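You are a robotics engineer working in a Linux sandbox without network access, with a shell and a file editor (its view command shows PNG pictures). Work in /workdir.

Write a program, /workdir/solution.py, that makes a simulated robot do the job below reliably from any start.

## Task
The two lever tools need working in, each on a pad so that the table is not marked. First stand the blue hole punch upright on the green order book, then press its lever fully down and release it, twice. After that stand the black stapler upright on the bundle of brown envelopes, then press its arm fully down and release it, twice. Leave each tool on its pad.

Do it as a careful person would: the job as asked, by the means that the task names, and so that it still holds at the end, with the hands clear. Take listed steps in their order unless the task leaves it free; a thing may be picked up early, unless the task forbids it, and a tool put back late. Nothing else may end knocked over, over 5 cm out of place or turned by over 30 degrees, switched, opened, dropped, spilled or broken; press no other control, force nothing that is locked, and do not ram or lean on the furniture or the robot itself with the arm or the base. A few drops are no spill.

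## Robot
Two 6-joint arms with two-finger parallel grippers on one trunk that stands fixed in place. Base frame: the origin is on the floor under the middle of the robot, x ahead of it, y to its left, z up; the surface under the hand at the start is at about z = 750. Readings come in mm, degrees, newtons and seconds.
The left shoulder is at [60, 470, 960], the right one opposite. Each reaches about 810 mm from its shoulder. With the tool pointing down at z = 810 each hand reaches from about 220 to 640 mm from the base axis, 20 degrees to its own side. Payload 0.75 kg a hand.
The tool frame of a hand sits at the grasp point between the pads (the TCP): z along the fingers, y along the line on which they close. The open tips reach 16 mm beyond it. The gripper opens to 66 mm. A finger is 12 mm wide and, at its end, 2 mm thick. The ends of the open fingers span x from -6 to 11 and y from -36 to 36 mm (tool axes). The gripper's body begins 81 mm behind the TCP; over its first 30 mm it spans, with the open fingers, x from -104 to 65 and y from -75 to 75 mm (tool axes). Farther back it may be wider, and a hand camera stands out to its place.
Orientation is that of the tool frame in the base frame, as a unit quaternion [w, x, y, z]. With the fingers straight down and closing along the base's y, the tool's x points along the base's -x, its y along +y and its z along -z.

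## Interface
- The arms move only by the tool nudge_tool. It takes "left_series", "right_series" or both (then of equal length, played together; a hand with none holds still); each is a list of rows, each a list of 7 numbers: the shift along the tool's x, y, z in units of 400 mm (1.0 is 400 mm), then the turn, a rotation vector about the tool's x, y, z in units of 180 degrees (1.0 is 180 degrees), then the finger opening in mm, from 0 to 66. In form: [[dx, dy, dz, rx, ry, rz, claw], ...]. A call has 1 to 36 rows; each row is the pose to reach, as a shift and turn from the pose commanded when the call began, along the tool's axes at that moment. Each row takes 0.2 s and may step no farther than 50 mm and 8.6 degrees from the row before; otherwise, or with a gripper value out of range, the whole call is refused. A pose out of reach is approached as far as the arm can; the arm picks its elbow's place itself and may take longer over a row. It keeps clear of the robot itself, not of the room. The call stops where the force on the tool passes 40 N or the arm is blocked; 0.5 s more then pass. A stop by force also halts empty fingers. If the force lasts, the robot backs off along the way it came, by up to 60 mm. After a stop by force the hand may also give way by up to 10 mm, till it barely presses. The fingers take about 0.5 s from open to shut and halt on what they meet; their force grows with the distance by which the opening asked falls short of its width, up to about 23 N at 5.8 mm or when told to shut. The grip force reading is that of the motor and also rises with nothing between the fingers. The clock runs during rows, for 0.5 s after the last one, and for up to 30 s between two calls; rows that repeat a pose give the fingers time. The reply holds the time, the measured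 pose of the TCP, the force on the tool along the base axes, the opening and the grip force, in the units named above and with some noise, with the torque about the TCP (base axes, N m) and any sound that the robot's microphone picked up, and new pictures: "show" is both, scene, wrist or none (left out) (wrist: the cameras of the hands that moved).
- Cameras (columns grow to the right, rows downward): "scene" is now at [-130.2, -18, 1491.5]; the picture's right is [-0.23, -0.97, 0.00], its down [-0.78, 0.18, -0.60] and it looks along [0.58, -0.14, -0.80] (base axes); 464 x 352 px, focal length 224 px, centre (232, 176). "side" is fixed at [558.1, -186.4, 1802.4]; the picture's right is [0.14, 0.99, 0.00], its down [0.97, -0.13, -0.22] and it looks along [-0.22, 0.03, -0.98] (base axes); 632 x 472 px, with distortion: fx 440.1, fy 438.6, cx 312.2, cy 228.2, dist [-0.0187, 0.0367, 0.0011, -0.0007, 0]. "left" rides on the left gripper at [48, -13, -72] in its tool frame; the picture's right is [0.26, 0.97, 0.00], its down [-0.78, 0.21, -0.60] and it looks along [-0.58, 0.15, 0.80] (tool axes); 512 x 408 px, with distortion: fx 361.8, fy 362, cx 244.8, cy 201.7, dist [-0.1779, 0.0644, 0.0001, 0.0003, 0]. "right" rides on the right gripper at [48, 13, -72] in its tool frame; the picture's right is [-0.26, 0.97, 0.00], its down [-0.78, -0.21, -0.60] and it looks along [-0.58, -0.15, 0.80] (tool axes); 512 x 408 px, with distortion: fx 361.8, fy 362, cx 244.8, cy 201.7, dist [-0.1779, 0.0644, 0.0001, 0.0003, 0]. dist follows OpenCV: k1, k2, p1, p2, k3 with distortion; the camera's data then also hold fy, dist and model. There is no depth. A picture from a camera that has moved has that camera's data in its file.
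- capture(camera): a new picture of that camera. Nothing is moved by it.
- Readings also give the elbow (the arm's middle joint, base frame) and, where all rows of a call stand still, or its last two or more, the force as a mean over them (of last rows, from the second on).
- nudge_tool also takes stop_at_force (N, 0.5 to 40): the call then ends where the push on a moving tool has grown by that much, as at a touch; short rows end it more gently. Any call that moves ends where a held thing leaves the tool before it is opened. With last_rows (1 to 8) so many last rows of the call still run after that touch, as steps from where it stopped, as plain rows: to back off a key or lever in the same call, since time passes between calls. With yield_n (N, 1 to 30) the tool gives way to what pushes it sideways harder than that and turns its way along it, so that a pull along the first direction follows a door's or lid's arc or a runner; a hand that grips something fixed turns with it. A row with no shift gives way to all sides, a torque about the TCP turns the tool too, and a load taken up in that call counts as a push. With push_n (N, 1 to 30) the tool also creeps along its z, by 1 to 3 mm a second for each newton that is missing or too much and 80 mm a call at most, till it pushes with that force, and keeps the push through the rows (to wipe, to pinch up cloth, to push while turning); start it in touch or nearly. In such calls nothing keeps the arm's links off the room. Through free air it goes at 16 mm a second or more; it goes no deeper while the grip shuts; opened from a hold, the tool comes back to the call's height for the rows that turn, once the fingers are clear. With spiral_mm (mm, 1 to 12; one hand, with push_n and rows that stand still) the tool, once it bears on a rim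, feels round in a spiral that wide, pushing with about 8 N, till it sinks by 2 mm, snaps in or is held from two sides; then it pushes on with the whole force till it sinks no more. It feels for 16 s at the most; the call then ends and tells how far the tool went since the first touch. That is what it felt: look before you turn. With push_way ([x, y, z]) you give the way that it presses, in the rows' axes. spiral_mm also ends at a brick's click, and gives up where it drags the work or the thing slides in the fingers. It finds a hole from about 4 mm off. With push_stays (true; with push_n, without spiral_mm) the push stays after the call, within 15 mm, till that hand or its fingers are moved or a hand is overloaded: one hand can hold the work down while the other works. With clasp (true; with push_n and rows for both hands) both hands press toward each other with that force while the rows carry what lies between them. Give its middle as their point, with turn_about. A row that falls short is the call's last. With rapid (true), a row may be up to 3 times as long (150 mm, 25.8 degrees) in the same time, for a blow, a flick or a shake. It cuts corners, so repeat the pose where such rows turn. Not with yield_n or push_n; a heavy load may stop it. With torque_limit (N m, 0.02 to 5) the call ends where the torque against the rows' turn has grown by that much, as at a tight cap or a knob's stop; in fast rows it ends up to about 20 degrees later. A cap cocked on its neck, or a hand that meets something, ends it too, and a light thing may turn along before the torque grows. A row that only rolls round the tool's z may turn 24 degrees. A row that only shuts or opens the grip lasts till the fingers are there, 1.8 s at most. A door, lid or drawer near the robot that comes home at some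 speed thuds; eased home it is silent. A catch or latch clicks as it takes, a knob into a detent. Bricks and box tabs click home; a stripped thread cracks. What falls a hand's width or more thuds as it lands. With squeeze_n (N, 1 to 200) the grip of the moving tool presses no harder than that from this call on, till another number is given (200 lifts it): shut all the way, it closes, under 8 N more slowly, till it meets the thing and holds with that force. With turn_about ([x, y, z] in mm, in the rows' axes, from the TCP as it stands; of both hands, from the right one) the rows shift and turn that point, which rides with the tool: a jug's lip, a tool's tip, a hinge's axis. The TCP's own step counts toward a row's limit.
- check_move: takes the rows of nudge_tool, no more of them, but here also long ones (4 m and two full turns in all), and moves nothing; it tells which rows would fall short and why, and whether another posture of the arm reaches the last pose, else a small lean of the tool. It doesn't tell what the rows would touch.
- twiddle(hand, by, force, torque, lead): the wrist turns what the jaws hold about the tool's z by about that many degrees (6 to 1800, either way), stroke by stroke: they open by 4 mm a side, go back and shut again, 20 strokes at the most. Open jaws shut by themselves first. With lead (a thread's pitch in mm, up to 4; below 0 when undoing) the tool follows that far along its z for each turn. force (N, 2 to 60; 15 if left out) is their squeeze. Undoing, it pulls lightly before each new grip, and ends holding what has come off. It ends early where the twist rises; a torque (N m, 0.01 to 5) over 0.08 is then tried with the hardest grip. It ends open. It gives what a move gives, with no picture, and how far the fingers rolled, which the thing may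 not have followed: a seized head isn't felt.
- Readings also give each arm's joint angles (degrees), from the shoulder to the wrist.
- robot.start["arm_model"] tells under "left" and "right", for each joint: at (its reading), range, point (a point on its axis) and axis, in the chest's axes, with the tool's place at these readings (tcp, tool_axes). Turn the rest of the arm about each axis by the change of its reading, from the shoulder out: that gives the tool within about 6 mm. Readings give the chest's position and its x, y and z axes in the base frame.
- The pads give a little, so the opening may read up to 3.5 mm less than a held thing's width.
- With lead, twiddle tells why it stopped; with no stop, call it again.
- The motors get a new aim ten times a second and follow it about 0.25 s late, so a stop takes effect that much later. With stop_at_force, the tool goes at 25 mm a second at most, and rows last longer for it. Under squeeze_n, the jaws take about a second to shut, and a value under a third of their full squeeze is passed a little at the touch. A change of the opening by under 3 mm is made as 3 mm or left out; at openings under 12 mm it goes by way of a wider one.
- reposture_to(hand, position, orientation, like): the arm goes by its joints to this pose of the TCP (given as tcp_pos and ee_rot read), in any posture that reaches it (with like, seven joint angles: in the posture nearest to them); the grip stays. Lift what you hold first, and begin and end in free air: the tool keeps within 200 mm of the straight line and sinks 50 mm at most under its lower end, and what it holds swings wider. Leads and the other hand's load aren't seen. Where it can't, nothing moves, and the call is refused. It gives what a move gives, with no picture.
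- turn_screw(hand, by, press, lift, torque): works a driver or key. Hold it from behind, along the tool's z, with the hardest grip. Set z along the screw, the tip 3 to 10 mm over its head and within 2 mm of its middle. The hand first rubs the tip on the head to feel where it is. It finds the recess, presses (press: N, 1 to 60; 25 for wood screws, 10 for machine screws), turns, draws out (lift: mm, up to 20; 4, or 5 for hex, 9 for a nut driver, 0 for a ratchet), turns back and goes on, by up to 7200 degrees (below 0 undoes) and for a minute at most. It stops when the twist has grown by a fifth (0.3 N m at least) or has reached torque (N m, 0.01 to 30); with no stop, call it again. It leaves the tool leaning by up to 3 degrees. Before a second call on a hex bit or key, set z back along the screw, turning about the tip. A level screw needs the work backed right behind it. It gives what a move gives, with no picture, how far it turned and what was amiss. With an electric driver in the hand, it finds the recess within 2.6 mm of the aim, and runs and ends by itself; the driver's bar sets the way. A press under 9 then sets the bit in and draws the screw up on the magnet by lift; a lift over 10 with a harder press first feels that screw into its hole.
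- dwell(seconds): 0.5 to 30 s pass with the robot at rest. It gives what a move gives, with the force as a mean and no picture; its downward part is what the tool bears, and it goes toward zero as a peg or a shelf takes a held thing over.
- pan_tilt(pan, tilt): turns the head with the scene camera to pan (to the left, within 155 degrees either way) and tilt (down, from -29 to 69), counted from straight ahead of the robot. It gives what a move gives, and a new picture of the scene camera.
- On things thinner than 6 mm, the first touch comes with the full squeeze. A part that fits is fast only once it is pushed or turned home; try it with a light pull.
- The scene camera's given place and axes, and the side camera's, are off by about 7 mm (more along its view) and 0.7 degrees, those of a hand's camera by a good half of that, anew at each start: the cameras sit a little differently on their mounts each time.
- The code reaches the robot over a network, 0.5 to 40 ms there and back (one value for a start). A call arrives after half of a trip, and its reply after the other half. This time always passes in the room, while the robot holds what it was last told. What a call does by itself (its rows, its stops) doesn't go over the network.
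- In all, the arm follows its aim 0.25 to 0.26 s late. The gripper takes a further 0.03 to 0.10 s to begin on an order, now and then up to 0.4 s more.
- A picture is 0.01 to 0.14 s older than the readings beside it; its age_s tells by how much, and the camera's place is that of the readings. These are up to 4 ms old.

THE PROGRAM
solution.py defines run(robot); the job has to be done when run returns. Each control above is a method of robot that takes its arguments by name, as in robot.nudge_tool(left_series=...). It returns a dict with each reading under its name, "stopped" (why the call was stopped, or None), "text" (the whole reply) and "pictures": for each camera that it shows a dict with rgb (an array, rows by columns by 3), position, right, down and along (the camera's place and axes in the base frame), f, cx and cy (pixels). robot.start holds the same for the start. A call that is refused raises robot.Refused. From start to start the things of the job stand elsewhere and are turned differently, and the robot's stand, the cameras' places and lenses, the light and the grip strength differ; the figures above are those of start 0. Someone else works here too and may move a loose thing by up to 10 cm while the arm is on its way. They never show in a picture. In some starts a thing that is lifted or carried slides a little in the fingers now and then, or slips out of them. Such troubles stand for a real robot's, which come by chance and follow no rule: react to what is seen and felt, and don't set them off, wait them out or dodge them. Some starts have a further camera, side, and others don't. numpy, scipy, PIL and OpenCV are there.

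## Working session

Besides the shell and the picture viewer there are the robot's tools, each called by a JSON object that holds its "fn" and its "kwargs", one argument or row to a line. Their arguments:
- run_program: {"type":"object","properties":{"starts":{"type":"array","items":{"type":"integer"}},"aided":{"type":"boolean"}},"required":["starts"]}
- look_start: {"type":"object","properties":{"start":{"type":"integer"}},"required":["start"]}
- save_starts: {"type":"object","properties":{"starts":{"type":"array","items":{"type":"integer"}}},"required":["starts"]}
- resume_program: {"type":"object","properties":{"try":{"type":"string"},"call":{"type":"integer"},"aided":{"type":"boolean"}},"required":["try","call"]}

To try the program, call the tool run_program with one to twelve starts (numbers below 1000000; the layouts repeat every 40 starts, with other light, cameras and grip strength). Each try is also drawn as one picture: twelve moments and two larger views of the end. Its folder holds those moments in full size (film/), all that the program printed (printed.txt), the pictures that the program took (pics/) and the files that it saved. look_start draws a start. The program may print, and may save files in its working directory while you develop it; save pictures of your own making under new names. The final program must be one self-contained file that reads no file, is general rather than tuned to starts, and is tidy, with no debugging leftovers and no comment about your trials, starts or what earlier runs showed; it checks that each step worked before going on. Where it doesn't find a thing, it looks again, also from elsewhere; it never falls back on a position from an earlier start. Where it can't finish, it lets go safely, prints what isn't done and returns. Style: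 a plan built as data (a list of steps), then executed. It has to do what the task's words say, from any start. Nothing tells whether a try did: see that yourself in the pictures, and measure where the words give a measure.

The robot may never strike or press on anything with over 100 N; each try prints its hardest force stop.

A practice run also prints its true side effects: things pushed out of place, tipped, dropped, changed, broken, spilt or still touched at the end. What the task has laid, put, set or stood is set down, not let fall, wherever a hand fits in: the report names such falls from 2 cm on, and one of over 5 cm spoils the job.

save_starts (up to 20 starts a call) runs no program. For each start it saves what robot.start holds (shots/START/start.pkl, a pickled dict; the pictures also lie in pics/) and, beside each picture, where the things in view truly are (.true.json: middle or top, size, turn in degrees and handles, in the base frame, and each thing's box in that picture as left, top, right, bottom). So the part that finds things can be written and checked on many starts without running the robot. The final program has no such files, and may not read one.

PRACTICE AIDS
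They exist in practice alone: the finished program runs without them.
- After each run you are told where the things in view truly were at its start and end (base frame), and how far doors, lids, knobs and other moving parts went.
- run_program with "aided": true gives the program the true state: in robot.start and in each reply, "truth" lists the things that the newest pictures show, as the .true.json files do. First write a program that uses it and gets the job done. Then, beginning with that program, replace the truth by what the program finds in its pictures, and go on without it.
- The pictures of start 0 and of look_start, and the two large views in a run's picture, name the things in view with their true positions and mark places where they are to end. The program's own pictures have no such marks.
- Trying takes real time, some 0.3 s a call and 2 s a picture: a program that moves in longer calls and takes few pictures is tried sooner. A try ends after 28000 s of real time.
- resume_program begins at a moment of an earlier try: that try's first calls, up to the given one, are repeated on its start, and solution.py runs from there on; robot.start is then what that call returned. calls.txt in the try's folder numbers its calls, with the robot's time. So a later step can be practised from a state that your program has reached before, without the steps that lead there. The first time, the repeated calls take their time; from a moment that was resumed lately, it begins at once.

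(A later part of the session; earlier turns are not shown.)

```bash
cd /workdir; cat src/g_job.py
```

```text
# ---------------------------------------------------------------- the job

WORK_AREA = lattice((300, 520, 740), (-550, -330, -110, 110, 330, 550), (TABLE_Z,))
SURE = {PUNCH: 0.48, STAPLER: 0.48, BOOK: 0.5, ENVELOPES: 0.4}      # least match in a view of the whole table
SURE_CLOSE_UP = 0.4


class Job:
    def __init__(self, robot):
        self.robot = robot
        self.arms = {side: Arm(robot, side) for side in SIDES}
        self.arm = self.arms["right"]       # the one that moved last
        self.hold = None                    # what that one holds, and how
        self.upset = False                  # whether something has gone wrong that may have toppled a tool
        self.penalties = Counter()          # for the holds that went wrong
        self.scene = Scene()
        self.poses = self.scene.poses
        self.confirmed = {}                 # for each hand and thing, the pose in which its camera last found it
        self.refuted = []                   # things, with places where they weren't found again or reached
        self.poor_lines = []                # things, with places and lines of sight in which they weren't made out
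        self.settled = set()                # the tools seen from close by to stand on their pads
        self.checked = set()                # those of them that were seen so since the last survey
        self.clutter = np.full(Room.SHAPE, 100 / Room.CLUTTER_HEIGHT)

    # ------------------------------------------------------------ knowing the room

    def room(self, side, without=None):
        """The room for one arm, with the other at rest."""
        other = self.arms[SIDES[side == "left"]]
        solids = [thing.solid(pose) for thing, pose in self.poses.items() if thing is not without]
        return Room(self.clutter, solids + arm_bulk(other.side, other.rest))

    def rooms(self, without):
        return {side: self.room(side, without) for side in SIDES}

    def head_view(self, pan=0, tilt=45):
        picture = self.robot.pan_tilt(pan=pan, tilt=tilt)["pictures"]["scene"]
        view = View(picture, partial(self.scene.camera, "scene", picture))
        for arm in self.arms.values():
            for solid in arm_bulk(arm.side, arm.q):
                view.hide(solid)
        return view

    def overviews(self):
        """Pictures of the table from more and more places, and whether each is the plain one from the head."""
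        self.rest()
        yield self.head_view(), True
        for arm in self.arms.values():
            arm.swing(arm.rest + [math.copysign(60, SHOULDERS[arm.side][1]), -15, 0, 0, 0, 0])
        for pan, tilt in ((25, 52), (-25, 52), (0, 36)):
            yield self.head_view(pan, tilt), False
        for (side, arm), x, y in itertools.product(self.arms.items(), (330, 560), (420, 140)):
            spot = np.array([x, math.copysign(y, SHOULDERS[side][1]), TABLE_Z])
            station = plan_look(side, self.room(side), spot, 380, arm.rest)
            if station.cost < np.inf:
                self.go(side, station.q)
                arm.grip(66)
                yield arm.view(self.scene), False

    def take_in(self, view, thing, sighting):
        """Accept a sighting: it tells where the thing is, and a little about the robot."""
        view.hide_thing(thing, sighting)
        view.known.add(thing)
        self.scene.learn(thing, sighting)
        view.camera = view.find_camera()
        for side, arm in self.arms.items():
            arm.correct(self.scene.joint_offsets(side))

    def is_confirmed(self, thing, pose, sides=SIDES):
        places = [self.confirmed[side, thing] for side in sides if (side, thing) in self.confirmed]
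        return any(math.dist(pose[:2], place[:2]) < 45 for place in places)

    def trust(self, thing, sighting):
        """A sighting counts for more in a place that has been confirmed, and for less in one that has been refuted."""
        refuted = sum(other is thing and math.dist(sighting.pose[:2], place[:2]) < 45 for other, place in self.refuted)
        return sighting.match + 0.12 * self.is_confirmed(thing, sighting.pose) - 0.2 * refuted

    def refute(self, things, why):
        """The setback for things that may not be where they seemed to be."""
        self.refuted += [(thing, self.poses[thing]) for thing in things]
        return Setback(why)

    def survey(self):
        """Find the four things and the clutter. A doubtful sighting is taken only if no view gives a sure one."""
        found, doubtful = {}, []
        for thing in FALLEN_STAPLERS.values():
            self.scene.assume(thing, None)
        for view, plain in self.overviews():
            for thing in (thing for thing in THINGS if thing not in found):
                sightings = search(view, thing, WORK_AREA, 112, tries=12)
                if thing in self.poses:
                    sightings.append(fit(view, thing, np.r_[self.poses[thing][:3], TABLE_Z]))
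                best = max(sightings, key=partial(self.trust, thing))
                print("   survey", thing.name, best.pose.round(), round(best.match, 2), round(best.seen, 2))
                if self.trust(thing, best) > SURE[thing]:
                    found[thing] = best
                    self.take_in(view, thing, best)
                elif best.match > SURE[thing] - 0.1:
                    doubtful.append((thing, best))
            if plain:
                uv = view.project(Room.cells())
                other = (sample(view.wood, uv) < 0.5) & (sample(view.clear, uv) > 0) & (Room.cells()[..., 0] > GAP_END)
                self.clutter = cv2.morphologyEx(other.astype(np.uint8), cv2.MORPH_OPEN, np.ones((4, 4), np.uint8))
            if len(found) == len(THINGS):
                break
        for thing in (thing for thing in THINGS if thing not in found):
            sightings = [sighting for other, sighting in doubtful if other is thing]
            found[thing] = max(sightings, key=partial(self.trust, thing), default=None)
            self.scene.assume(thing, found[thing].pose if sightings else None)
        for tool in TOOLS:
            if found[tool.thing] and found[tool.pad]:
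                self.raise_onto_pad(tool, found[tool.thing].camera.eye)
        self.checked.clear()

    def raise_onto_pad(self, tool, eye):
        """A tool that was taken to stand on the table may be on its pad, a little nearer along the line of sight."""
        pose, pad_pose = self.poses[tool.thing], self.poses[tool.pad]
        x, y, _ = raised = origin(pose) + (eye - origin(pose)) * tool.pad.size[2] / (eye[2] - TABLE_Z)
        if (np.abs((raised - origin(pad_pose)) @ about(2, pad_pose[2]))[:2] < np.array(tool.pad.size[:2]) / 2).all():
            self.scene.assume(tool.thing, np.array([x, y, pose[2], TABLE_Z + tool.pad.size[2]]))

    def need(self, *things):
        missing = [thing.name for thing in things if thing not in self.poses]
        if missing:
            raise Setback("can't find the " + " or the ".join(missing))

    def find_all(self):
        self.survey()
        self.need(*THINGS)

    def go(self, side, q):
        """Take one arm to a posture, with the other at rest."""
        for arm in self.arms.values():
            if arm.side != side and not arm.at_rest():
                arm.travel(arm.rest, self.room(arm.side))
        self.arm = self.arms[side]
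        self.arm.travel(q, self.room(side))

    def sight(self, view, thing):
        """Look for a thing in a hand's view, around where it should be; true if it is found."""
        pose = self.poses[thing]
        crosswise = abs(unit(origin(pose) - view.camera.eye) @ about(2, pose[2])[:, 1])
        loyalty = 0.08 + 0.2 * thing.slender * ramp(crosswise, 0.25, 0.05)      # to the way that it was seen to face
        for radius, least in ((40, SURE_CLOSE_UP + 0.1), (128, SURE_CLOSE_UP)):
            sightings = search(view, thing, [origin(pose)], radius, tries=4) + [fit(view, thing, pose)]
            best = max(sightings,
                       key=lambda s: s.match + loyalty * (abs(wrap(s.pose[2] - pose[2], thing.symmetry)) < 30))
            print("   look", thing.name, best.pose.round(), round(best.match, 2), [round(o.match, 2) for o in sightings], round(best.seen, 2))
            if best.match > least - 0.12 * same_place(best.pose, pose, 12):
                self.take_in(view, thing, best)
                self.confirmed[self.arm.side, thing] = self.poses[thing]
                return True
        return False

    def glance(self, view):
        """Take in the other things that happen to be well seen in their places."""
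        for thing in (thing for thing in THINGS if thing in self.poses and thing not in view.known):
            ray = origin(self.poses[thing]) - view.camera.eye
            if np.linalg.norm(ray) < 600 and unit(ray)[2] < -0.55 and unit(ray) @ view.camera.axes[:, 2] > 0.75:
                sighting = fit(view, thing, self.poses[thing])
                print("   glance", thing.name, sighting.pose.round(), round(sighting.match, 2), round(sighting.seen, 2))
                if sighting.match > SURE_CLOSE_UP + 0.1 and same_place(sighting.pose, self.poses[thing], 20):
                    self.take_in(view, thing, sighting)

    def shun(self, view, thing):
        """Keep later looks at the thing in this place away from the view's line of sight."""
        self.poor_lines.append((thing, self.poses[thing], unit(origin(self.poses[thing]) - view.camera.eye)))

    def looks(self, side, thing, distance, near, across):
        """Views of a thing with a hand's camera, from a second side if the first doesn't do."""
        pose = self.poses[thing]
        target, length = origin(pose) + 0.4 * thing.size[2] * UP, pose[2] if across and thing.slender else None
        for _ in range(2):
            avoid = [line for other, place, line in self.poor_lines if other is thing and same_place(place, pose, 25)]
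            station = plan_look(side, self.room(side), target, distance, near, length, avoid)
            if station.cost == np.inf:
                break
            self.go(side, station.q)
            self.arm.grip(66)
            view = self.arm.view(self.scene)
            yield view
            self.shun(view, thing)
        raise self.refute([thing], "the %s isn't seen where it was" % thing.name)

    def locate(self, side, thing, distance, near, across=False):
        """Sight a thing with a hand's camera; gives the view in which it is found."""
        view = next(view for view in self.looks(side, thing, distance, near, across) if self.sight(view, thing))
        self.glance(view)
        return view

    def get_acquainted(self, side, thing, distance, near):
        """Have a hand look down on a thing, once for each place: that confirms it and tells how the arm is off."""
        if not self.is_confirmed(thing, self.poses[thing], [side]):
            self.locate(side, thing, distance, near, across=True)

    # ------------------------------------------------------------ standing a tool on its pad

    def stand(self, tool):
        """Bring the tool onto its pad, and see from close by that it stands well there."""
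        self.need(tool.thing, tool.pad)
        for _ in range(4):
            if self.upset and tool in FALLEN:
                self.set_upright(tool)
            if self.poses[tool.thing][3] > TABLE_Z and (tool in self.checked or self.inspect(tool)):
                return
            carry = self.carry_over(self.pick_up(tool))
            self.put_down()
            self.scene.assume(tool.thing, carry.goal)
        raise Setback("the %s doesn't get onto the %s" % (tool.thing.name, tool.pad.name))

    def set_upright(self, tool):
        """See from close by how the tool lies; if on its side, tip it back onto its foot and look again."""
        for _ in range(3):
            pose = self.poses[tool.thing]
            side = SIDES[int(pose[1] < 0)]
            for view in self.looks(side, tool.thing, 280, self.arms[side].rest, across=True):
                best = {way: search(view, way.thing, [origin(pose)], 64)[0] for way in [tool] + FALLEN[tool]}
                lie = max(best, key=lambda way: best[way].match)
                print("   lie", [(s.pose.round(), round(s.match, 2)) for s in best.values()])
                if best[lie].match > max([SURE_CLOSE_UP] + [best[way].match + 0.05 for way in best if way is not lie]):
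                    break
            self.scene.assume(tool.thing, None)
            self.take_in(view, lie.thing, best[lie])
            if lie is tool:
                self.upset = False
                return
            self.settled.discard(tool)
            self.checked.discard(tool)
            carry = self.carry_over(self.pick_up(lie))
            grip, goal = carry.hold.grip, carry.goal
            self.arm.lower(TABLE_Z + grip.point[2] - 15)
            self.hold = None
            self.arm.tip_over(math.radians(grip.tip) * about(2, goal[2])[:, 0], grip.point[2])
            self.arm.withdraw()
            self.scene.assume(lie.thing, None)
            self.scene.assume(tool.thing, np.r_[placed([0, 1.9 * grip.point[1], 0], goal)[:2], goal[2:]])
        raise Setback("the %s doesn't get back onto its foot" % tool.thing.name)

    def choose_carry(self, tool, favourite=None):
        pose, rooms, penalties = self.poses[tool.thing], self.rooms(without=tool.thing), self.penalties.copy()
        penalties[favourite] -= 1
        if tool in TOOLS:
            carry = plan_carry(tool, pose, pad_goals(tool, self.poses[tool.pad]), rooms, penalties)
            if carry is None or carry.cost > 4:
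                detour = plan_stopover(tool, self.poses, rooms, penalties)
                carry = detour if detour and (carry is None or detour.cost < carry.cost) else carry
        else:
            carry = plan_righting(tool, pose, rooms, penalties)
        if carry is None:
            unsure = [thing for thing in (tool.thing, tool.pad) if not self.is_confirmed(thing, self.poses[thing])]
            raise self.refute(unsure, "no way found to carry the " + tool.thing.name)
        return carry

    def prepare(self, tool, favourite):
        """Plan the carry, and sight the pad and the tool with the hand that is to do it."""
        thing = tool.thing
        carry = self.choose_carry(tool, favourite)
        for _ in range(4):
            hold = carry.hold
            if self.poses[thing][3] == TABLE_Z:
                if carry.goal[3] > TABLE_Z:
                    self.get_acquainted(hold.side, tool.pad, 280, carry.joints[-1])
                self.get_acquainted(hold.side, thing, 320, self.arms[hold.side].rest)
            before = self.poses[thing]
            self.locate(hold.side, thing, 225, carry.q)
            carry = self.choose_carry(tool, hold)
            print("   plan", carry.hold.side, round(carry.hold.grip.heading), round(carry.hold.grip.pitch), round(carry.hold.grip.roll), carry.goal.round(), round(carry.cost, 1), carry.q.round(), carry.joints[-1].round(), "z", (carried(carry.hold.load, carry.p, carry.R)[..., 2].min(-1) - 750)[::3].round())
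            if carry.hold.side == hold.side and same_place(before, self.poses[thing], 25):
                break
        return carry

    def pick_up(self, tool):
        """Grip the tool and lift it; gives the carry that is to follow."""
        thing, hold, doubted = tool.thing, None, None
        for _ in range(4):
            carry = self.prepare(tool, hold)
            hold, pose = carry.hold, self.poses[thing]
            if self.close_in(carry, sure=doubted is not None and same_place(doubted, pose, 15)):
                break
            doubted = pose
        else:
            raise Setback("the %s doesn't stay in its place" % thing.name)
        arm = self.arm
        self.settled.discard(tool)
        self.checked.discard(tool)
        self.penalties[hold] += 1
        self.scene.assume(thing, self.poses[thing])
        p, R = hold.grip.on(self.poses[thing])
        arm.move(p - 36 * R[:, 2], R)
        arm.creep(p, step=5)
        arm.grip(0)
        print("   closed", arm.width, arm.miss.round(1))
        if not tool.held_width[0] < arm.width < 45:
            raise Setback("the fingers missed the " + thing.name)
        self.hold, arm.weight = hold, tool.weight
        if draw_out(thing, pose):
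            arm.shift(8 * UP, step=8)
            arm.shift([draw_out(thing, pose), 0, 0], step=10)
        arm.move(carry.p[0], carry.R[0], step=10)
        print("   lifted", arm.width, arm.miss.round(1))
        self.check_hold()
        return carry

    def close_in(self, carry, sure):
        """Bring the fingers just short of the tool. Unless its place is sure, stop if it isn't seen there."""
        hold, thing = carry.hold, carry.hold.tool.thing
        pose = self.poses[thing]
        p, R = hold.grip.on(pose)
        way = p - np.outer((0, RUN_UP / 2, RUN_UP), R[:, 2])
        self.go(hold.side, follow(hold.side, way, np.array([R] * 3), carry.q)[-1])
        self.arm.grip(hold.tool.opening)
        self.arm.creep(p - 42 * R[:, 2], step=8)
        view = self.arm.view(self.scene)
        sighting = fit(view, thing, pose)
        print("   close", 42, (sighting.pose - pose)[:3].round(), round(sighting.match, 2), round(sighting.seen, 2))
        least = (0.37 if same_place(sighting.pose, pose, 7) else 0.6) * np.clip(sighting.seen, 0.4, 0.6)
        if sighting.match > least and same_place(sighting.pose, pose, 15):
            self.take_in(view, thing, sighting)
            return True
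        if not sure:
            self.arm.move(way[-1])
            self.arm.back_off(self.room(hold.side))
        return sure

    def check_hold(self):
        tool = self.hold.tool
        if not tool.held_width[0] < self.arm.width < tool.held_width[1]:
            raise Setback("the %s isn't properly in the fingers" % tool.thing.name)

    def carry_over(self, carry):
        """Take the held tool over its goal, following the pad if that has been moved; gives the carry as it ended."""
        arm, hold = self.arm, carry.hold
        halt = (np.linalg.norm(carry.p[:, :2] - carry.p[-1, :2], axis=1) > 170).sum()
        for leg in filter(len, np.split(np.arange(len(carry.p)), [halt])):
            arm.glide(carry.p[leg], carry.R[leg])
            print("   carried", arm.width, arm.miss.round(1))
            self.check_hold()
            if carry.goal[3] > TABLE_Z and self.pad_has_moved():
                room = self.room(arm.side, without=hold.tool.thing)
                ends = landings(hold, room, pad_goals(hold.tool, self.poses[hold.tool.pad]))
                onward = cheapest_carry([(hold, arm.q, carry.states[leg[-1]], end) for end in ends], {arm.side: room})
                if onward is None:
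                    raise Setback("the %s has moved out of this hand's reach" % hold.tool.pad.name)
                return self.carry_over(onward)
        self.penalties[hold] -= 1
        return carry

    def pad_has_moved(self):
        """Look at the pad past the held tool, and take up its new place if it has one."""
        pad, pose = self.hold.tool.pad, self.poses[self.hold.tool.pad]
        view = self.head_view()
        view.hide(np.vstack([carried(self.hold.load * 1.15, self.arm.p + rise * UP, self.arm.R) for rise in (0, 35)]))
        old, new = fit(view, pad, pose), search(view, pad, [origin(pose)], 120)[0]
        print("   pad", (new.pose - pose).round(), round(old.match, 2), round(new.match, 2), round(new.seen, 2))
        if new.match < SURE[pad] or same_place(new.pose, pose, 28):
            return False
        if same_place(old.pose, pose, 28) and old.match > 0.8 * new.match:
            return False
        self.scene.assume(pad, new.pose)
        return True

    def put_down(self):
        """Lower the held tool till it is borne, open the fingers as it settles flat, and take the hand away."""
        arm, hold = self.arm, self.hold
        arm.lower(TABLE_Z + hold.grip.point[2] - 15)
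        print("   set", arm.p.round(1), arm.miss.round(1), arm.push, arm.width)
        self.hold = None
        arm.release(hold.settling(arm.R))
        arm.withdraw()

    def stands_well(self, tool):
        pose, pad_pose, lenience = self.poses[tool.thing], self.poses[tool.pad], 8 * (tool in self.settled)
        margin, off = pad_margin(tool, pose, pad_pose) + lenience, math.dist(pose[:2], pad_pose[:2]) - lenience
        return (margin > 2 and off < 36) or (margin > -6 and off < 15)

    def inspect(self, tool):
        """Sight the tool and its pad from close by; true if it stands well on the pad."""
        thing = tool.thing
        view = self.locate(self.arm.side, thing, 320, self.arm.q, across=True)
        if tool.pad not in view.known and not self.sight(view, tool.pad):
            self.shun(view, thing)
            raise Setback("the %s isn't seen under the %s" % (tool.pad.name, thing.name))
        print("   inspect", self.poses[tool.pad].round(), 0, 0, "margin", round(pad_margin(tool, self.poses[thing], self.poses[tool.pad])), "off", (self.poses[thing] - self.poses[tool.pad]).round())
        if self.stands_well(tool):
            self.settled.add(tool)
            self.checked.add(tool)
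        return tool in self.checked

    # ------------------------------------------------------------ working a lever

    def press(self, tool):
        """Press the lever down to its stop and let it come back up."""
        self.stand(tool)
        thing = tool.thing
        rooms = self.rooms(without=thing)
        options = [plan_press(tool, self.poses[thing], side, rooms[side], arm.q) for side, arm in self.arms.items()]
        station = min(options, key=lambda option: option.cost + 1.5 * (option.side != self.arm.side))
        if station.cost < np.inf:
            self.locate(station.side, thing, 210, station.q)
            if not self.stands_well(tool):
                raise Setback("the %s has moved on its pad" % thing.name)
            station = plan_press(tool, self.poses[thing], station.side, rooms[station.side], station.q)
        if station.cost == np.inf:
            raise Setback("the lever of the %s is out of reach" % thing.name)
        way = station.p + np.outer((0, 20, 40), UP)
        self.go(station.side, follow(station.side, way, np.array([station.R] * 3), station.q)[-1])
        self.arm.grip(tool.press_opening)
        stroke = about(2, self.poses[thing][2]) @ tool.stroke
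        home = self.arm.push_home(station.p, stroke, tool.press_force)
        self.arm.move(way[-1], step=12)
        if not home:
            raise Setback("the lever of the %s didn't go down to its stop" % thing.name)

    # ------------------------------------------------------------ ending

    def rest(self):
        """Take both hands clear of the table."""
        for arm in sorted(self.arms.values(), key=lambda a: a is not self.arm):
            if not arm.at_rest():
                arm.travel(arm.rest, self.room(arm.side))

    def confirm(self):
        """With the hands clear, see that both tools are still on their pads."""
        self.survey()
        for tool in TOOLS:
            self.need(tool.thing, tool.pad)
            if pad_margin(tool, self.poses[tool.thing], self.poses[tool.pad]) < -8:
                self.stand(tool)
        self.rest()

    def get_clear(self):
        """Put down whatever is held, and take the hand away from what it may touch."""
        arm, self.upset = self.arm, True
        for _ in range(3):
            try:
                if self.hold and arm.width > 3:
                    return self.put_down()
                self.hold, arm.weight = None, 0
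                if arm.opening == 0 and arm.width > 3:
                    arm.release(np.zeros(3))
                if self.poses and carried(FINGERS, arm.p, arm.R)[:, 2].min() < TABLE_Z + 100:
                    arm.withdraw()
                    arm.back_off(self.room(arm.side))
                return
            except Setback as setback:
                print("setback (getting clear):", setback)


PLAN = [
    ("find the tools and the pads", Job.find_all),
    ("stand the hole punch on the order book", Job.stand, PUNCH_TOOL),
    ("press the hole punch a first time", Job.press, PUNCH_TOOL),
    ("press the hole punch a second time", Job.press, PUNCH_TOOL),
    ("stand the stapler on the envelopes", Job.stand, STAPLER_TOOL),
    ("press the stapler a first time", Job.press, STAPLER_TOOL),
    ("press the stapler a second time", Job.press, STAPLER_TOOL),
    ("see that each tool is left on its pad", Job.confirm),
]


def attempt(job, what, action, *arguments, tries=6):
    """Do one step; after a setback, get clear, look over the table anew and try again."""
    for done in range(tries):
        try:
            if done and action is not Job.rest:
                job.survey()
            action(job, *arguments)
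            return True
        except Setback as setback:
            print("setback (%s): %s" % (what, setback))
            job.get_clear()
    return False


def run(robot):
    job = Job(robot)
    for number, step in enumerate(PLAN):
        if not attempt(job, *step):
            attempt(job, "take the hands clear", Job.rest, tries=2)
            print("not done:", "; ".join(what for what, *_ in PLAN[number:]))
            return
        print("done:", step[0])
```

```bash
cd /workdir; cat src/b_things.py src/e_plan.py
```

```text
# ---------------------------------------------------------------- the things

def slab(x0, x1, y0, y1, z0, z1, radius, bevel):
    """Corners of a box with rounded uprights and a bevelled top."""
    centres = [(x1 - radius, y1 - radius), (x0 + radius, y1 - radius),
               (x0 + radius, y0 + radius), (x1 - radius, y0 + radius)]
    return np.array([[x + r * math.cos(a), y + r * math.sin(a), z]
                     for r, z in ((radius, z0), (radius, z1 - bevel), (radius - bevel, z1))
                     for k, (x, y) in enumerate(centres)
                     for a in np.radians(90 * k + np.arange(0, 91, 30))])


def punch_shape():
    ribs = [lattice((-half, half), (y,), (top - thick, top)) for half, y, top, thick in
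            ((54, 31, 39, 3), (54, 16, 51, 7), (54, -4, 61.5, 8), (54, -24, 68, 8), (53.5, -44, 73, 8),
             (28, -48, 73, 8))]
    lever = [np.vstack(ribs[k:k + n]) for k, n in ((0, 2), (1, 2), (2, 2), (3, 3))]
    return [slab(-57.5, 57.5, -52.5, 52.5, 1, 15.5, 7, 2), slab(-52.5, 52.5, 0, 45, 15.5, 37, 4, 2)] + lever


def stapler_shape():
    sections = ((-68, 11.5, 45, 53), (-56, 16, 43.5, 57), (-35, 17, 41.5, 58), (0, 17, 37.5, 55.5),
                (35, 17, 34, 49), (66, 17, 30.5, 41), (71.5, 12, 30, 37))
    arm = [[x, sign * y, z] for x, half, low, top in sections for sign in (-1, 1) for y, z in
           ((half - 2, low), (half, low + 3), (half, max(low + 3, top - 6.5)), (0.7 * half, top))]
    return [slab(-75, 75, -19, 19, 1, 7.5, 12, 3), slab(43, 66.5, -15, 15, 7.5, 32, 3, 0), np.array(arm)]


@dataclass(frozen=True, eq=False)
class Thing:
    name: str
    size: tuple             # along its own x, y and z
    parts: list             # convex point sets that make up its outline
    symmetry: int           # the turn after which its outline is the same
    stamp: tuple = ()       # where it bears a red stamp
    blue_top: tuple = ()    # points that look blue while it stands upright
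    slender: bool = False   # its two ends look alike in a view along it

    def solid(self, pose):
        return placed(np.vstack(self.parts), pose)


def top_layer(x, y, z):
    return [lattice((-x / 2, x / 2), (-y / 2, y / 2), (z - 4, z))]


BOOK = Thing("order book", (150, 210, 13), top_layer(150, 210, 13), 180)
ENVELOPES = Thing("bundle of envelopes", (221, 111, 14), top_layer(221, 111, 14), 180, stamp=(82, 32))
PUNCH = Thing("hole punch", (115, 105, 73), punch_shape(), 360,
              blue_top=tuple((x, y, z) for x in (-35, 0, 35) for y, z in ((16, 51), (-4, 61.5), (-24, 68), (-38, 72))))
STAPLER = Thing("stapler", (150, 38, 58), stapler_shape(), 360, slender=True)
THINGS = (PUNCH, STAPLER, BOOK, ENVELOPES)
FALLEN_STAPLERS = {sign: Thing("fallen stapler", (150, 58, 38),
                               [part @ about(0, -90 * sign) + [0, 29 * sign, 19] for part in STAPLER.parts], 360)
                   for sign in (1, -1)}     # on either side; the sign tells which way along y its base lies


@dataclass(frozen=True, eq=False)
class Grip:
    """A pose of the hand on a thing, in the thing's own frame."""
    point: tuple
    heading: float
    pitch: float
    roll: float
    level_pitch: float      # the hand's pitch at which the thing hangs level
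    cost: float
    slide: float = 0        # by how much the thing works out of the fingers as it is lifted
    tip: float = 0          # by how much it is tipped about its x axis, on the edge under the grip, once it is down

    def on(self, pose, pitch=None, tipped=0):
        """The hand's pose for a pose of the thing; tipped is the share of the tip that has been done."""
        x, y, z = self.point
        Q, R = about(0, tipped * self.tip), aimed(self.heading, self.pitch if pitch is None else pitch, self.roll)
        return placed([x, y, 0] + z * Q[:, 2], pose), about(2, pose[2]) @ Q @ R


def punch_grips():
    """The punch is too wide for the jaws, so its lever is pinched: at the front, a corner or a side.

    Where the hand is steeper than the lever, the punch tilts by as much as it is lifted.
    """
    places = ((0, (0, -32, 68), 14.5), (20, (14, -33, 68), 14.5), (40, (30, -30, 67), 14.5),
              (65, (40, -21, 63.5), 16.5), (90, (40, -17, 62), 18))     # slant, point, slope of the lever
    grips = []
    for (slant, point, slope), sign, roll in itertools.product(places, (1, -1), (90, -90)):
        R = about(0, -slope) @ aimed(90 + sign * slant, 0, roll)
        heading, level = math.degrees(math.atan2(R[1, 2], R[0, 2])), -math.degrees(math.asin(R[2, 2]))
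        twist = math.degrees(to_rotvec(aimed(heading, level, 0).T @ R)[2])
        grips += [Grip((sign * point[0], *point[1:]), heading, pitch, twist, level,
                       cost=slant / 50 + (pitch - level) / 25, slide=(pitch - 5) / 3)
                  for pitch in (17, 24, 33, 44, 54, 64) if slant or sign > 0]
    return grips


def stapler_grips():
    """The stapler is taken across its arm, with the hand upright or leaning along it.

    A hand that leans far takes it off its middle, which keeps the hand's camera clear of its end.
    """
    steep = (90, 75, 65, 55, 47, 40)
    ways = ((0, 0, 2, steep[:4]), (180, 0, 2, steep), (0, 0, -6, (43, 32)), (180, 0, 8, (32,)),
            (0, 180, 2, steep), (180, 180, 2, steep))       # heading, roll, x, pitches
    return [Grip((x, 0, 43), heading, pitch, roll, pitch, (90 - pitch) / 80 + roll / 900 + abs(x - 2) / 7)
            for heading, roll, x, pitches in ways for pitch in pitches]


def fallen_stapler_grips(sign):
    """A stapler on its side is pinched from above by its base plate, and tipped back onto that."""
    return [Grip((-8, 25 * sign, 39), heading, pitch, roll, pitch, (90 - pitch) / 40, tip=-48 * sign)
            for heading, pitch, roll in itertools.product((0, 180), (88, 78, 68, 58), (0, 180))]


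@dataclass(frozen=True, eq=False)
class Tool:
    """How a lever tool is held and worked. Points are in the thing's own frame."""
    thing: Thing
    pad: Thing
    weight: float           # in the measure of ARM_WEIGHT
    grips: list
    hover: tuple            # by how much it is carried over other things, and over the bare table
    landing_tilts: tuple    # by how much it may lean as it is set down
    opening: float          # of the fingers before the grip
    held_width: tuple       # least and greatest opening while it is held
    press_point: tuple
    stroke: tuple           # the way that the press point goes
    press_opening: float
    press_force: float      # N; safely more than its spring takes


PUNCH_TOOL = Tool(PUNCH, BOOK, weight=0.93, grips=punch_grips(), hover=(16, 13), landing_tilts=(0, 7, 14),
                  opening=54, held_width=(4, 16),
                  press_point=(0, -32, 70.5), stroke=(0, -7, -18.5), press_opening=0, press_force=18)
STAPLER_TOOL = Tool(STAPLER, ENVELOPES, weight=0.61, grips=stapler_grips(), hover=(18, 13), landing_tilts=(0,),
                    opening=66, held_width=(26, 42),
                    press_point=(-30, 0, 57.5), stroke=(-4, 0, -14), press_opening=13, press_force=12)
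TOOLS = (PUNCH_TOOL, STAPLER_TOOL)
FALLEN = {STAPLER_TOOL: [replace(STAPLER_TOOL, thing=thing, grips=fallen_stapler_grips(sign), opening=28, held_width=(3, 14))
                         for sign, thing in FALLEN_STAPLERS.items()]}

# ---------------------------------------------------------------- planning

RUN_UP = 65         # from which the fingers go straight onto a tool


@dataclass(frozen=True)
class Hold:
    tool: Tool
    side: str
    grip: Grip

    @cached_property
    def load(self):
        """Points that enclose the hanging thing, in the tool frame."""
        x, y, z = self.tool.thing.size
        box = lattice(*(np.linspace(-side / 2, side / 2, 2 + side // 30) for side in (x, y)), (0, z / 2))
        return (box - self.grip.point) @ aimed(self.grip.heading, self.grip.level_pitch, self.grip.roll)

    def settling(self, R):
        """How the TCP shifts as the thing, hanging in that orientation, comes down flat about its lowest edge."""
        up = R @ aimed(self.grip.heading, self.grip.level_pitch, self.grip.roll)[2]
        lowest = R @ self.load[(self.load @ R[2]).argmin()]
        return lowest - from_rotvec(np.cross(up, UP)) @ lowest


@dataclass
class Carry:
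    hold: Hold
    q: np.ndarray           # the posture at the grip
    p: np.ndarray           # the path of the TCP, from over the grip to over the goal
    R: np.ndarray
    joints: np.ndarray
    states: np.ndarray      # x, y, heading and pitch of the hand along the path
    goal: np.ndarray        # the pose in which the thing is left
    cost: float


def pad_margin(tool, pose, pad_pose):
    """How far the tool's foot keeps inside the pad's edges."""
    foot = (placed(tool.thing.parts[0], pose) - origin(pad_pose)) @ about(2, pad_pose[2])
    return (np.array(tool.pad.size[:2]) / 2 - np.abs(foot[:, :2]).max(0)).min()


def pad_goals(tool, pad_pose):
    """Poses for the tool on its pad, in the middle or a little nearer, each with a cost for leaving little margin."""
    poses = [pad_pose + [-nearer, 0, turn, tool.pad.size[2]] for turn in np.arange(0, 360, 7.5) for nearer in (0, 14)]
    margins = np.array([pad_margin(tool, pose, pad_pose) for pose in poses])
    costs = (margins.max() - margins) / 30 + np.maximum(16 - margins, 0) / 7
    return [(cost + (pad_pose[0] - pose[0]) / 40, pose) for cost, pose in zip(costs, poses)]


def laden_strain(q, drawing_in=False):
    """Near full stretch the joints' friction under a load passes for a collision, above all as the arm draws in."""
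    return strain(q) + 4 * ramp(q[..., 2] - 10 * drawing_in, 66, 42) ** 2


def landings(hold, room, goals):
    """The ways to set the held tool down at one of the goals: (cost, pose of the thing, pitch of the hand)."""
    options = [(cost + tilt / 10, pose, hold.grip.level_pitch + tilt)
               for cost, pose in goals for tilt in hold.tool.landing_tilts]
    p, R = map(np.array, zip(*(hold.grip.on(pose, pitch, tipped=1) for _, pose, pitch in options)))
    extra = laden_strain(postures(hold.side, p, R)).min(-1) + room.crowding(p, R, 22, 8, PALM)
    return sorted(((cost + more, pose, pitch) for (cost, pose, pitch), more in zip(options, extra) if more < np.inf),
                  key=lambda landing: landing[0])


def carry_states(start, end, bow, lead):
    """x, y, heading and pitch from start to end, bowing sideways; a lead over 1 puts the change of pitch off."""
    change = end - start
    s = np.linspace(0, 1, 2 + int(max(np.hypot(*change[:2]) / 14, abs(change[2]) / 4, abs(change[3]) / 2, 2)))
    aside = np.array([-change[1], change[0]]) / max(np.hypot(*change[:2]), 1)
    xy = start[:2] + np.outer(s, change[:2]) + np.outer(np.sin(np.pi * s), bow * aside)
    return np.c_[xy, start[2] + s * change[2], start[3] + s ** lead * change[3]]


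def low_path(hold, states, room):
    """Tool poses that keep hand and load just clear of the room, and the load's height over the table."""
    p, R = np.c_[states[:, :2], np.zeros(len(states))], aimed(states[:, 2], states[:, 3], hold.grip.roll)
    load = carried(hold.load, p, R)
    on_table, on_top = TABLE_Z - load[..., 2].min(-1), -room.clearance(load)
    hover = np.where(on_top > on_table + 1, *hold.tool.hover)
    needed = np.maximum(on_top + hover, 14 - room.clearance(carried(HAND, p, R)))
    steps = np.arange(len(p))
    p[:, 2] = (needed - 7 * np.abs(steps[:, None] - steps)).max(1)
    return p, R, p[:, 2] - on_table


def best_carry(hold, q, start, landing, room, bound=np.inf):
    """The best path for a held tool from start (x, y, heading, pitch) to a landing, if one costs under the bound."""
    base, goal, pitch = landing
    best = None
    p, R = hold.grip.on(goal, pitch)
    spot = (p - hold.settling(R) - hold.grip.slide * R[:, 2])[:2]
    tipping = [hold.grip.on(goal, pitch, share) for share in np.linspace(0, 1, 9) if hold.grip.tip]
    turn = wrap(goal[2] + hold.grip.heading - start[2])
    turns = (turn, turn - math.copysign(360, turn))
    for bow, by, lead in itertools.product((0, 60, -60, 120, -120), turns, (0.55, 1, 2)):
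        cost = base + abs(bow) / 150 + abs(by) / 200 + lead / 20
        if cost >= bound or abs(by) > 270 or (lead > 0.6 and pitch == start[3]):
            continue
        states = carry_states(start, np.r_[spot, start[2] + by, pitch], bow, lead)
        p, R, height = low_path(hold, states, room)
        joints = follow(hold.side, *map(np.array, zip(*zip(p, R), *tipping)), q)
        steps = np.abs(np.diff(joints, axis=0, prepend=[q])).max(1)
        if steps[0] > 45 or steps[1:].max() > 20:
            continue
        tilt = states[:, 3] - hold.grip.level_pitch
        excess = height - hold.tool.hover[1]
        cost += 0.5 * laden_strain(joints, np.gradient(joints[:, 2]) > 0.2).max()
        cost += max(excess.max() - 22, 0) / 20 + (excess * tilt).max() / 600
        if cost < bound:
            best, bound = Carry(hold, q, p, R, joints, states, goal, cost), cost
    return best


def cheapest_carry(options, rooms):
    """The best carry among options (hold, posture, start, landing), or None."""
    best = None
    for hold, q, start, landing in sorted(options, key=lambda option: option[3][0])[:400]:
        best = best_carry(hold, q, start, landing, rooms[hold.side], best.cost if best else np.inf) or best
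    return best


def draw_out(thing, pose):
    """How far forward a thing has to go before it can be lifted past the robot's platform."""
    return max(0.0, PLATFORM_FRONT + 28 - thing.solid(pose)[:, 0].min())


def plan_carry(tool, pose, goals, rooms, penalties):
    """The best way to take the tool from its pose to one of the goals, or None. Some holds may bear penalties."""
    options = []
    for side, grip in itertools.product(SIDES, tool.grips):
        hold = Hold(tool, side, grip)
        p, R = grip.on(pose)
        way = p - np.outer(np.linspace(0, RUN_UP, 4), R[:, 2])
        turned = np.broadcast_to(R, (len(way), 3, 3))
        cost = grip.cost + rooms[side].crowding(way, turned, 25, 8, PALM).max() + penalties[hold]
        start = np.r_[p[0] + draw_out(tool.thing, pose), p[1], pose[2] + grip.heading, grip.pitch]
        ends = None
        for q in postures(side, p, R):
            joints = follow(side, way, turned, q)
            grip_cost = cost + max(strain(joints).max(), laden_strain(q, True))
            if grip_cost < np.inf and np.abs(np.diff(joints, axis=0)).max() < 30:
                ends = landings(hold, rooms[side], goals) if ends is None else ends
                options += [(hold, q, start, (grip_cost + more, goal, pitch)) for more, goal, pitch in ends]
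    return cheapest_carry(options, rooms)


def free_poses(thing, places, yaws, room):
    """Those poses on the table in which the thing has some room around it."""
    x, y, _ = thing.size
    foot = lattice(np.linspace(-x / 2 - 10, x / 2 + 10, 7), np.linspace(-y / 2 - 20, y / 2 + 20, 5), (1,))
    poses = [np.r_[place, yaw, TABLE_Z] for place, yaw in itertools.product(places, yaws) if place[0] > 330]
    return [pose for pose in poses if room.clearance(placed(foot, pose)) > 0]


def plan_stopover(tool, poses, rooms, penalties):
    """A carry to a free place on the table from which the pad is well reached, with the cost of both legs."""
    here, goals = poses[tool.thing], pad_goals(tool, poses[tool.pad])
    places = [here[:2]] + [here[:2] + share * (pose[:2] - here[:2])
                           for other, pose in poses.items() if other is not tool.thing for share in (0.3, 0.55)]
    yaws = range(0, 360 // len({grip.heading % 180 for grip in tool.grips}), 45)
    stops = []
    for stop in free_poses(tool.thing, places, yaws, rooms["left"]):
        onward = plan_carry(tool, stop, goals, rooms, Counter())
        stops += [(onward.cost + 1.5, stop)] if onward else []
    return plan_carry(tool, here, stops, rooms, penalties) if stops else None


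def plan_righting(tool, here, rooms, penalties):
    """A carry of a fallen tool to a free place nearby, where it can be tipped upright."""
    places = here[:2] + lattice(range(-180, 181, 60), range(-180, 181, 60), (0,))[:, :2]
    stops = [(math.dist(stop[:2], here[:2]) / 120, stop)
             for stop in free_poses(tool.thing, places, here[2] + np.arange(0, 360, 30), rooms["left"])]
    return plan_carry(tool, here, stops, rooms, penalties) if stops else None


@dataclass
class Station:
    """A pose of a hand, with the posture for it."""
    side: str
    p: np.ndarray
    R: np.ndarray
    q: np.ndarray
    cost: float


def cheapest_station(side, p, R, cost, near):
    """The best among tool poses with costs, for an arm that comes from the posture near."""
    q = postures(side, p, R)
    total = cost[:, None] + strain(q) + np.abs(q - near).max(-1) / 150
    i, j = np.unravel_index(total.argmin(), total.shape)
    return Station(side, p[i], R[i], q[i, j], total[i, j])


def plan_look(side, room, target, distance, near, across=None, avoid=()):
    """A pose from which the hand's camera looks down on the target.

    With across, the view should cross that heading; it should differ from the lines of sight to avoid.
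    """
    heading, pitch, roll, stretch = np.array(list(itertools.product(
        range(0, 360, 15), range(30, 115, 10), (0, 90, 180, -90), (1, 0.85, 1.2)))).T
    R = aimed(heading, pitch, roll)
    eye, sight = CAMERAS[side]
    line = R @ sight
    p = target - R @ eye - line * (distance * stretch)[:, None]
    elevation = -np.degrees(np.arcsin(line[:, 2]))
    cost = room.crowding(p, R, 45, 25) + 2 * np.abs(stretch - 1) + (np.maximum(52 - elevation, 0) / 18) ** 2
    ray = target - line[:, None] * (distance * stretch)[:, None, None] * np.linspace(0.4, 1, 6)[:, None]
    cost[room.clearance(ray) < 15] = np.inf
    if across is not None:
        cost += 3 * ramp(np.abs(line @ about(2, across)[:, 1]), 0.5, 0)
    for other in avoid:
        cost += 4 * ramp(line @ other, 0.75, 1)
    return cheapest_station(side, p, R, cost, near)


def plan_press(tool, pose, side, room, near):
    """The hand's pose with its fingertips on the lever."""
    turn, pitch = np.array(list(itertools.product(range(0, 360, 10), (90, 80, 70, 60, 50, 42, 35, 28)))).T
    R = aimed(pose[2] + turn, pitch, 0)
    p = placed(tool.press_point, pose) - R @ np.array([0, 0, 16.0]) - R[..., 0] * 5 * (pitch < 85)[:, None]
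    cost = (90 - pitch) / 50 + room.crowding(p - 25 * UP, R, 25, 8, PALM)
    for height in (40, -45):
        cost = cost + strain(postures(side, p + height * UP, R)).min(-1)
    if tool.press_opening:
        cost = cost + 2.5 * np.sin(np.radians(turn)) ** 2       # the fingertips straddle a narrow arm
    return cheapest_station(side, p, R, cost, near)


def plan_travel(side, room, start, goal):
    """Postures that take an empty hand from start to goal, raising the shoulder as far as the room needs."""
    def room_along(a, b):
        p, R, _, _ = forward(side, np.linspace(a, b, 25))
        return room.clearance(carried(HAND, p, R)).min()

    def raised(q):
        least = min(room_along(q, q) - 3, 15)
        return [up for up in (q - [0, by, 0, 0, 0, 0] for by in (0, 6, 13, 22, 35))
                if up[1] > min(JOINT_LOW[1], q[1] - 1) and room_along(q, up) >= least]

    routes = [(start[1] - a[1] + goal[1] - b[1], [a, b]) for a in raised(start) for b in raised(goal)]
    routes += [(cost + 100, [a, np.r_[(a[0] + b[0]) / 2, -10, 85, (a[3:] + b[3:]) / 2], b]) for cost, (a, b) in routes]
    for least in (30, min(room_along(start, start), 18) - 3):
        for _, route in sorted(routes, key=lambda r: r[0]):
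            if all(room_along(a, b) >= least for a, b in zip(route, route[1:])):
                return route + [goal]
    raise Setback("the %s arm finds no free way" % side)
```

```bash
cd /workdir; cat src/f_motion.py src/z_debug.py; cat dev/brief.sh
```

```text
# ---------------------------------------------------------------- moving an arm

class Arm:
    """One arm. Its joints are soft, so the pose that it is told (aim) leads the one that is wanted (goal)."""

    def __init__(self, robot, side):
        self.robot, self.side = robot, side
        self.opening, self.weight = 66, 0.0
        self.offsets = np.zeros(6)      # of the joints from their readings
        self.way = np.zeros(6)          # that each joint last went, -1 to 1
        self.read(robot.start)
        self.aim, self.goal = forward(side, self.angles)[:2], self.q
        self.rest = postures(side, SHOULDERS[side] + [150, 0, 10], aimed(0, 90, 0))[0]

    def read(self, reply):
        self.tcp = np.array(reply[self.side + "_tcp_pos"], float)
        self.angles = np.delete(reply[self.side + "_joint angles"], 2) * MIRROR[self.side]
        self.width = reply[self.side + "_gripper_width"]
        self.push = reply[self.side + "_force"][2]
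        self.force = np.linalg.norm(reply[self.side + "_force"])
        self.thud = "thud" in str(reply.get("heard"))
        if reply["stopped"]:
            self.aim, self.goal = forward(self.side, self.angles)[:2], self.q
            raise Setback(reply["stopped"])

    def correct(self, offsets):
        self.goal, self.offsets = self.goal + offsets - self.offsets, offsets

    def call(self, control, **arguments):
        try:
            return getattr(self.robot, control)(**arguments)
        except self.robot.Refused as refusal:
            self.goal = self.q
            raise Setback(str(refusal)) from None

    @property
    def q(self):
        return self.angles + self.offsets

    @property
    def p(self):
        return self.tcp + forward(self.side, self.q)[0] - forward(self.side, self.angles)[0]

    @property
    def R(self):
        return forward(self.side, self.q)[1]

    @property
    def target(self):
        return forward(self.side, self.goal)[0]

    @property
    def miss(self):
        return self.p - self.target

    def at_rest(self):
        return (np.abs(self.q - self.rest) < [5, 5, 5, 12, 12, 12]).all()

    def lead(self, q):
        """Make a posture the goal; gives the angles that the joints have to be told for it."""
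        self.way = np.clip(self.way + (q - self.goal) / 0.1, -1, 1)
        self.goal = q
        return q - self.offsets + trailing(self.side, q, self.way, self.weight)

    def glide(self, ps, Rs, openings=None):
        """Go through closely spaced tool poses."""
        path = follow(self.side, np.array(ps), np.array(Rs), self.goal)
        aims = [(*self.aim, self.opening)]
        for q, opening in zip(path, [self.opening] * len(path) if openings is None else openings):
            p, R, _, _ = forward(self.side, self.lead(q))
            aims += [(*pose, opening) for pose in zip(*straight(*aims[-1][:2], p, R, 32, 6.5))]
        for first in range(1, len(aims), 30):
            p0, R0 = self.aim
            part = aims[first:first + 30]
            rows = [[*map(float, R0.T @ (p - p0) / 400), *map(float, to_rotvec(R0.T @ R) / math.pi), float(opening)]
                    for p, R, opening in part]
            reply = self.call("nudge_tool", **{self.side + "_series": rows + rows[-1:]})
            self.aim, self.opening = part[-1][:2], part[-1][2]
            self.read(reply)

    def move(self, p, R=None, step=20):
        """Go straight to a tool pose."""
        p0, R0, _, _ = forward(self.side, self.goal)
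        self.glide(*straight(p0, R0, p, R0 if R is None else R, step, 5))

    def shift(self, by, step=20):
        self.move(self.target + by, step=step)

    def grip(self, opening):
        if opening != self.opening:
            p, R, _, _ = forward(self.side, self.goal)
            self.glide([p] * 3, [R] * 3, [opening] * 3)

    def creep(self, p, step):
        """Go straight to a point in short legs, and stop if something holds the hand back."""
        start, R, _, _ = forward(self.side, self.goal)
        for point in straight(start, R, p, R, step, 5)[0]:
            self.move(point)
            print("      creep", self.miss.round(1))
            if max(self.miss[2], self.miss @ unit(start - p)) > 5:
                raise Setback("the fingers met something on their way")

    def lower(self, lowest):
        """Go down in small steps till something bears the hand's load, or to the lowest height."""
        while self.target[2] > lowest - 10:
            self.shift(-3 * UP)
            print("      down", self.p[2], self.miss.round(1), self.push)
            if self.miss[2] > 6:
                break

    def release(self, by):
        """Open the fingers gradually, while the hand shifts by so much."""
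        self.goal, self.weight = self.q, 0.0
        p, R, _, _ = forward(self.side, self.q)
        count = 6 + int(np.linalg.norm(by) / 6)
        openings = np.linspace(self.width + 4, min(self.width + 45, 66), count)
        self.glide(np.linspace(p, p + by, count), [R] * count, openings)

    def tip_over(self, turn, height):
        """Turn a plate that is pinched at this height about its lower edge, and go on to push it past its balance."""
        self.goal, self.weight = self.q, 0.0
        p, R, _, _ = forward(self.side, self.q)
        turns = from_rotvec(np.linspace(0, 1, 12)[:, None] * turn)
        self.glide(p + height * (turns[:, :, 2] - UP), turns @ R)
        self.grip(14)
        self.shift(11 * unit(np.cross(turn, UP)) - 8 * UP, step=3)
        self.shift(-25 * self.R[:, 2], step=4)

    def withdraw(self):
        """Leave a thing: upward if the fingers are at its sides, else back along them."""
        self.shift(RUN_UP * (UP if abs(self.R[2, 1]) < 0.25 else -self.R[:, 2]), step=14)

    def back_off(self, room):
        """Draw the fingers well back, as far as room and reach allow, lest they hook a thing that has been moved."""
        p, R, _, _ = forward(self.side, self.goal)
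        way = p - np.outer(np.arange(15, 91, 15), R[:, 2])
        turned = np.broadcast_to(R, (len(way), 3, 3))
        joints = follow(self.side, way, turned, self.goal)
        clearance = room.clearance(carried(PALM, way, turned))
        free = (clearance >= min(8, room.clearance(carried(PALM, p, R)))) & (strain(joints) < np.inf)
        count = np.cumprod(free & (np.abs(np.diff(joints, axis=0, prepend=[self.goal])).max(1) < 25)).sum()
        if count:
            self.glide(way[:count], turned[:count])

    def push_home(self, top, stroke, force):
        """Push a lever from its top along its stroke till it stays put under the force.

        True if it went all the way: by its sound, by its travel from the touch on, or by the height of its stop.
        """
        self.move(top + 14 * UP, step=10)
        yielding, full = give(self.side, self.goal), -stroke[2]
        touch, push, heard, free, record = self.p[2], 0, False, [], []
        lowest = top[2] - full - 14
        for depth in np.arange(-11, full + 120, 3):
            aside = np.clip((touch - self.p[2]) / full, 0, 1) * stroke - max(push, 0) * yielding
            self.move(top + np.r_[aside[:2], -depth])
            push, height = self.miss[2] / yielding[2], self.p[2]
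            print("      press", (self.p - top).round(1), self.miss.round(1), self.push, round(push, 1), round(self.force))
            record.append((push, height))
            free += [self.miss[2]] * (len(free) < 3)
            heard = heard or self.thud
            if self.miss[2] < min(np.median(free), 1) + 1.7:
                touch = height
            stays = push > force and all(was - height < 1.5 for less, was in record if less > push - 5)
            if stays or push > 1.5 * force or self.force > 35 or height < lowest:
                break
        print("   pressed", round(touch - self.p[2], 1), round(self.p[2] - top[2], 1), round(push, 1), self.push, round(self.force), heard)
        travel, sunk = (touch - height) / full, (top[2] - height) / full
        return height > lowest and (heard or 0.5 < travel < 1.7 or 0.9 < sunk < 1.45)

    def swing(self, q):
        """Go by the joints to a posture, in legs that stay close to the straight line."""
        path = np.linspace(self.q, q, 13)
        p = forward(self.side, path)[0]
        stray = np.linalg.norm(p - np.linspace(p[0], p[-1], len(p)), axis=1).max()
        if stray > 140 or p[:, 2].min() < min(p[0, 2], p[-1, 2]) - 30:
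            self.swing(path[6])
            return self.swing(q)
        told = np.clip(self.lead(q), JOINT_LOW - 1, JOINT_HIGH + 1)
        p, R, _, _ = forward(self.side, told)
        *xyz, w = map(float, Rotation.from_matrix(R).as_quat())
        reply = self.call("reposture_to", hand=self.side, position=[float(v) for v in p], orientation=[w, *xyz],
                          like=[float(angle) for angle in np.insert(told * MIRROR[self.side], 2, 0)])
        self.aim = (p, R)
        self.read(reply)

    def travel(self, q, room):
        """Take the empty hand to a posture by a free way."""
        last = self.q
        for posture in plan_travel(self.side, room, self.q, q):
            if np.abs(posture - last).max() > 0.01:
                self.swing(posture)
            last = posture

    def view(self, scene):
        self.read(self.robot.dwell(seconds=0.5))
        picture = self.robot.capture(camera=self.side)["pictures"][self.side]
        return View(picture, partial(scene.camera, self.side, picture, self.angles), self)


# ---- development recorder
import pickle as _pickle, traceback as _tb, builtins as _b, time as _time
np.set_printoptions(suppress=True, linewidth=200, legacy='1.25')
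_run = run
_lines = []
def print(*a):
    s = ' '.join(str(x) for x in a)
    _lines.append(s)
    if not s.startswith(('   ', 'done')): _b.print(s[:200])
class _Rec:
    def __init__(s, robot):
        s._r = robot; s.Refused = robot.Refused; s.start = robot.start; s.log = [('start', {}, robot.start)]
    def __getattr__(s, name):
        def call(**kw):
            try: rep = getattr(s._r, name)(**kw)
            except s.Refused as e:
                s.log.append((name, kw, str(e))); print('   REFUSED', name, e); raise
            s.log.append((name, kw, rep))
            heard = [l for l in rep['text'].split('\n') if l.startswith('heard')]
            if heard or rep['stopped']: print('   !! call', len(s.log) - 1, name, rep.get('clock'), heard, rep['stopped'] or '')
            if rep.get('pictures'):
                print('   PIC call', len(s.log) - 1, rep.get('clock', ''), list(rep['pictures']), ' | '.join('%s %s %d t%s' % (t['name'][:4], ','.join('%d' % v for v in t['centre']), t['yaw'], t.get('tilt')) for t in rep.get('truth') or [] if t['name'] in [x.name for x in THINGS]))
            return rep
        return call
def run(robot):
    rec = _Rec(robot); t = _time.process_time()
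    try: _run(rec)
    except Exception: print('CRASH'); _lines.append(_tb.format_exc()); _b.print(_tb.format_exc()[-500:])
    finally:
        _pickle.dump(rec.log, open('log.pkl', 'wb'))
        _lines.append('cpu %.0f' % (_time.process_time() - t))
        open('debug.txt', 'w').write('\n'.join(_lines) + '\n')
# usage: brief.sh runprefix start [maxlines]
grep -v -E '^      (down|creep|press)|^   (carried|lifted)' /workdir/runs/$1_start$2/debug.txt | sed -E 's/^   //; s/ \| (orde|bund) [^|]*//g; s/ +/ /g; s/\. / /g; s/\.\]/]/g; s/\[0\.[0-9]+, [^]]*\]//; s/PIC call/P/' | cut -c1-150 | sed -n "${3:-1},${4:-200}p"
```

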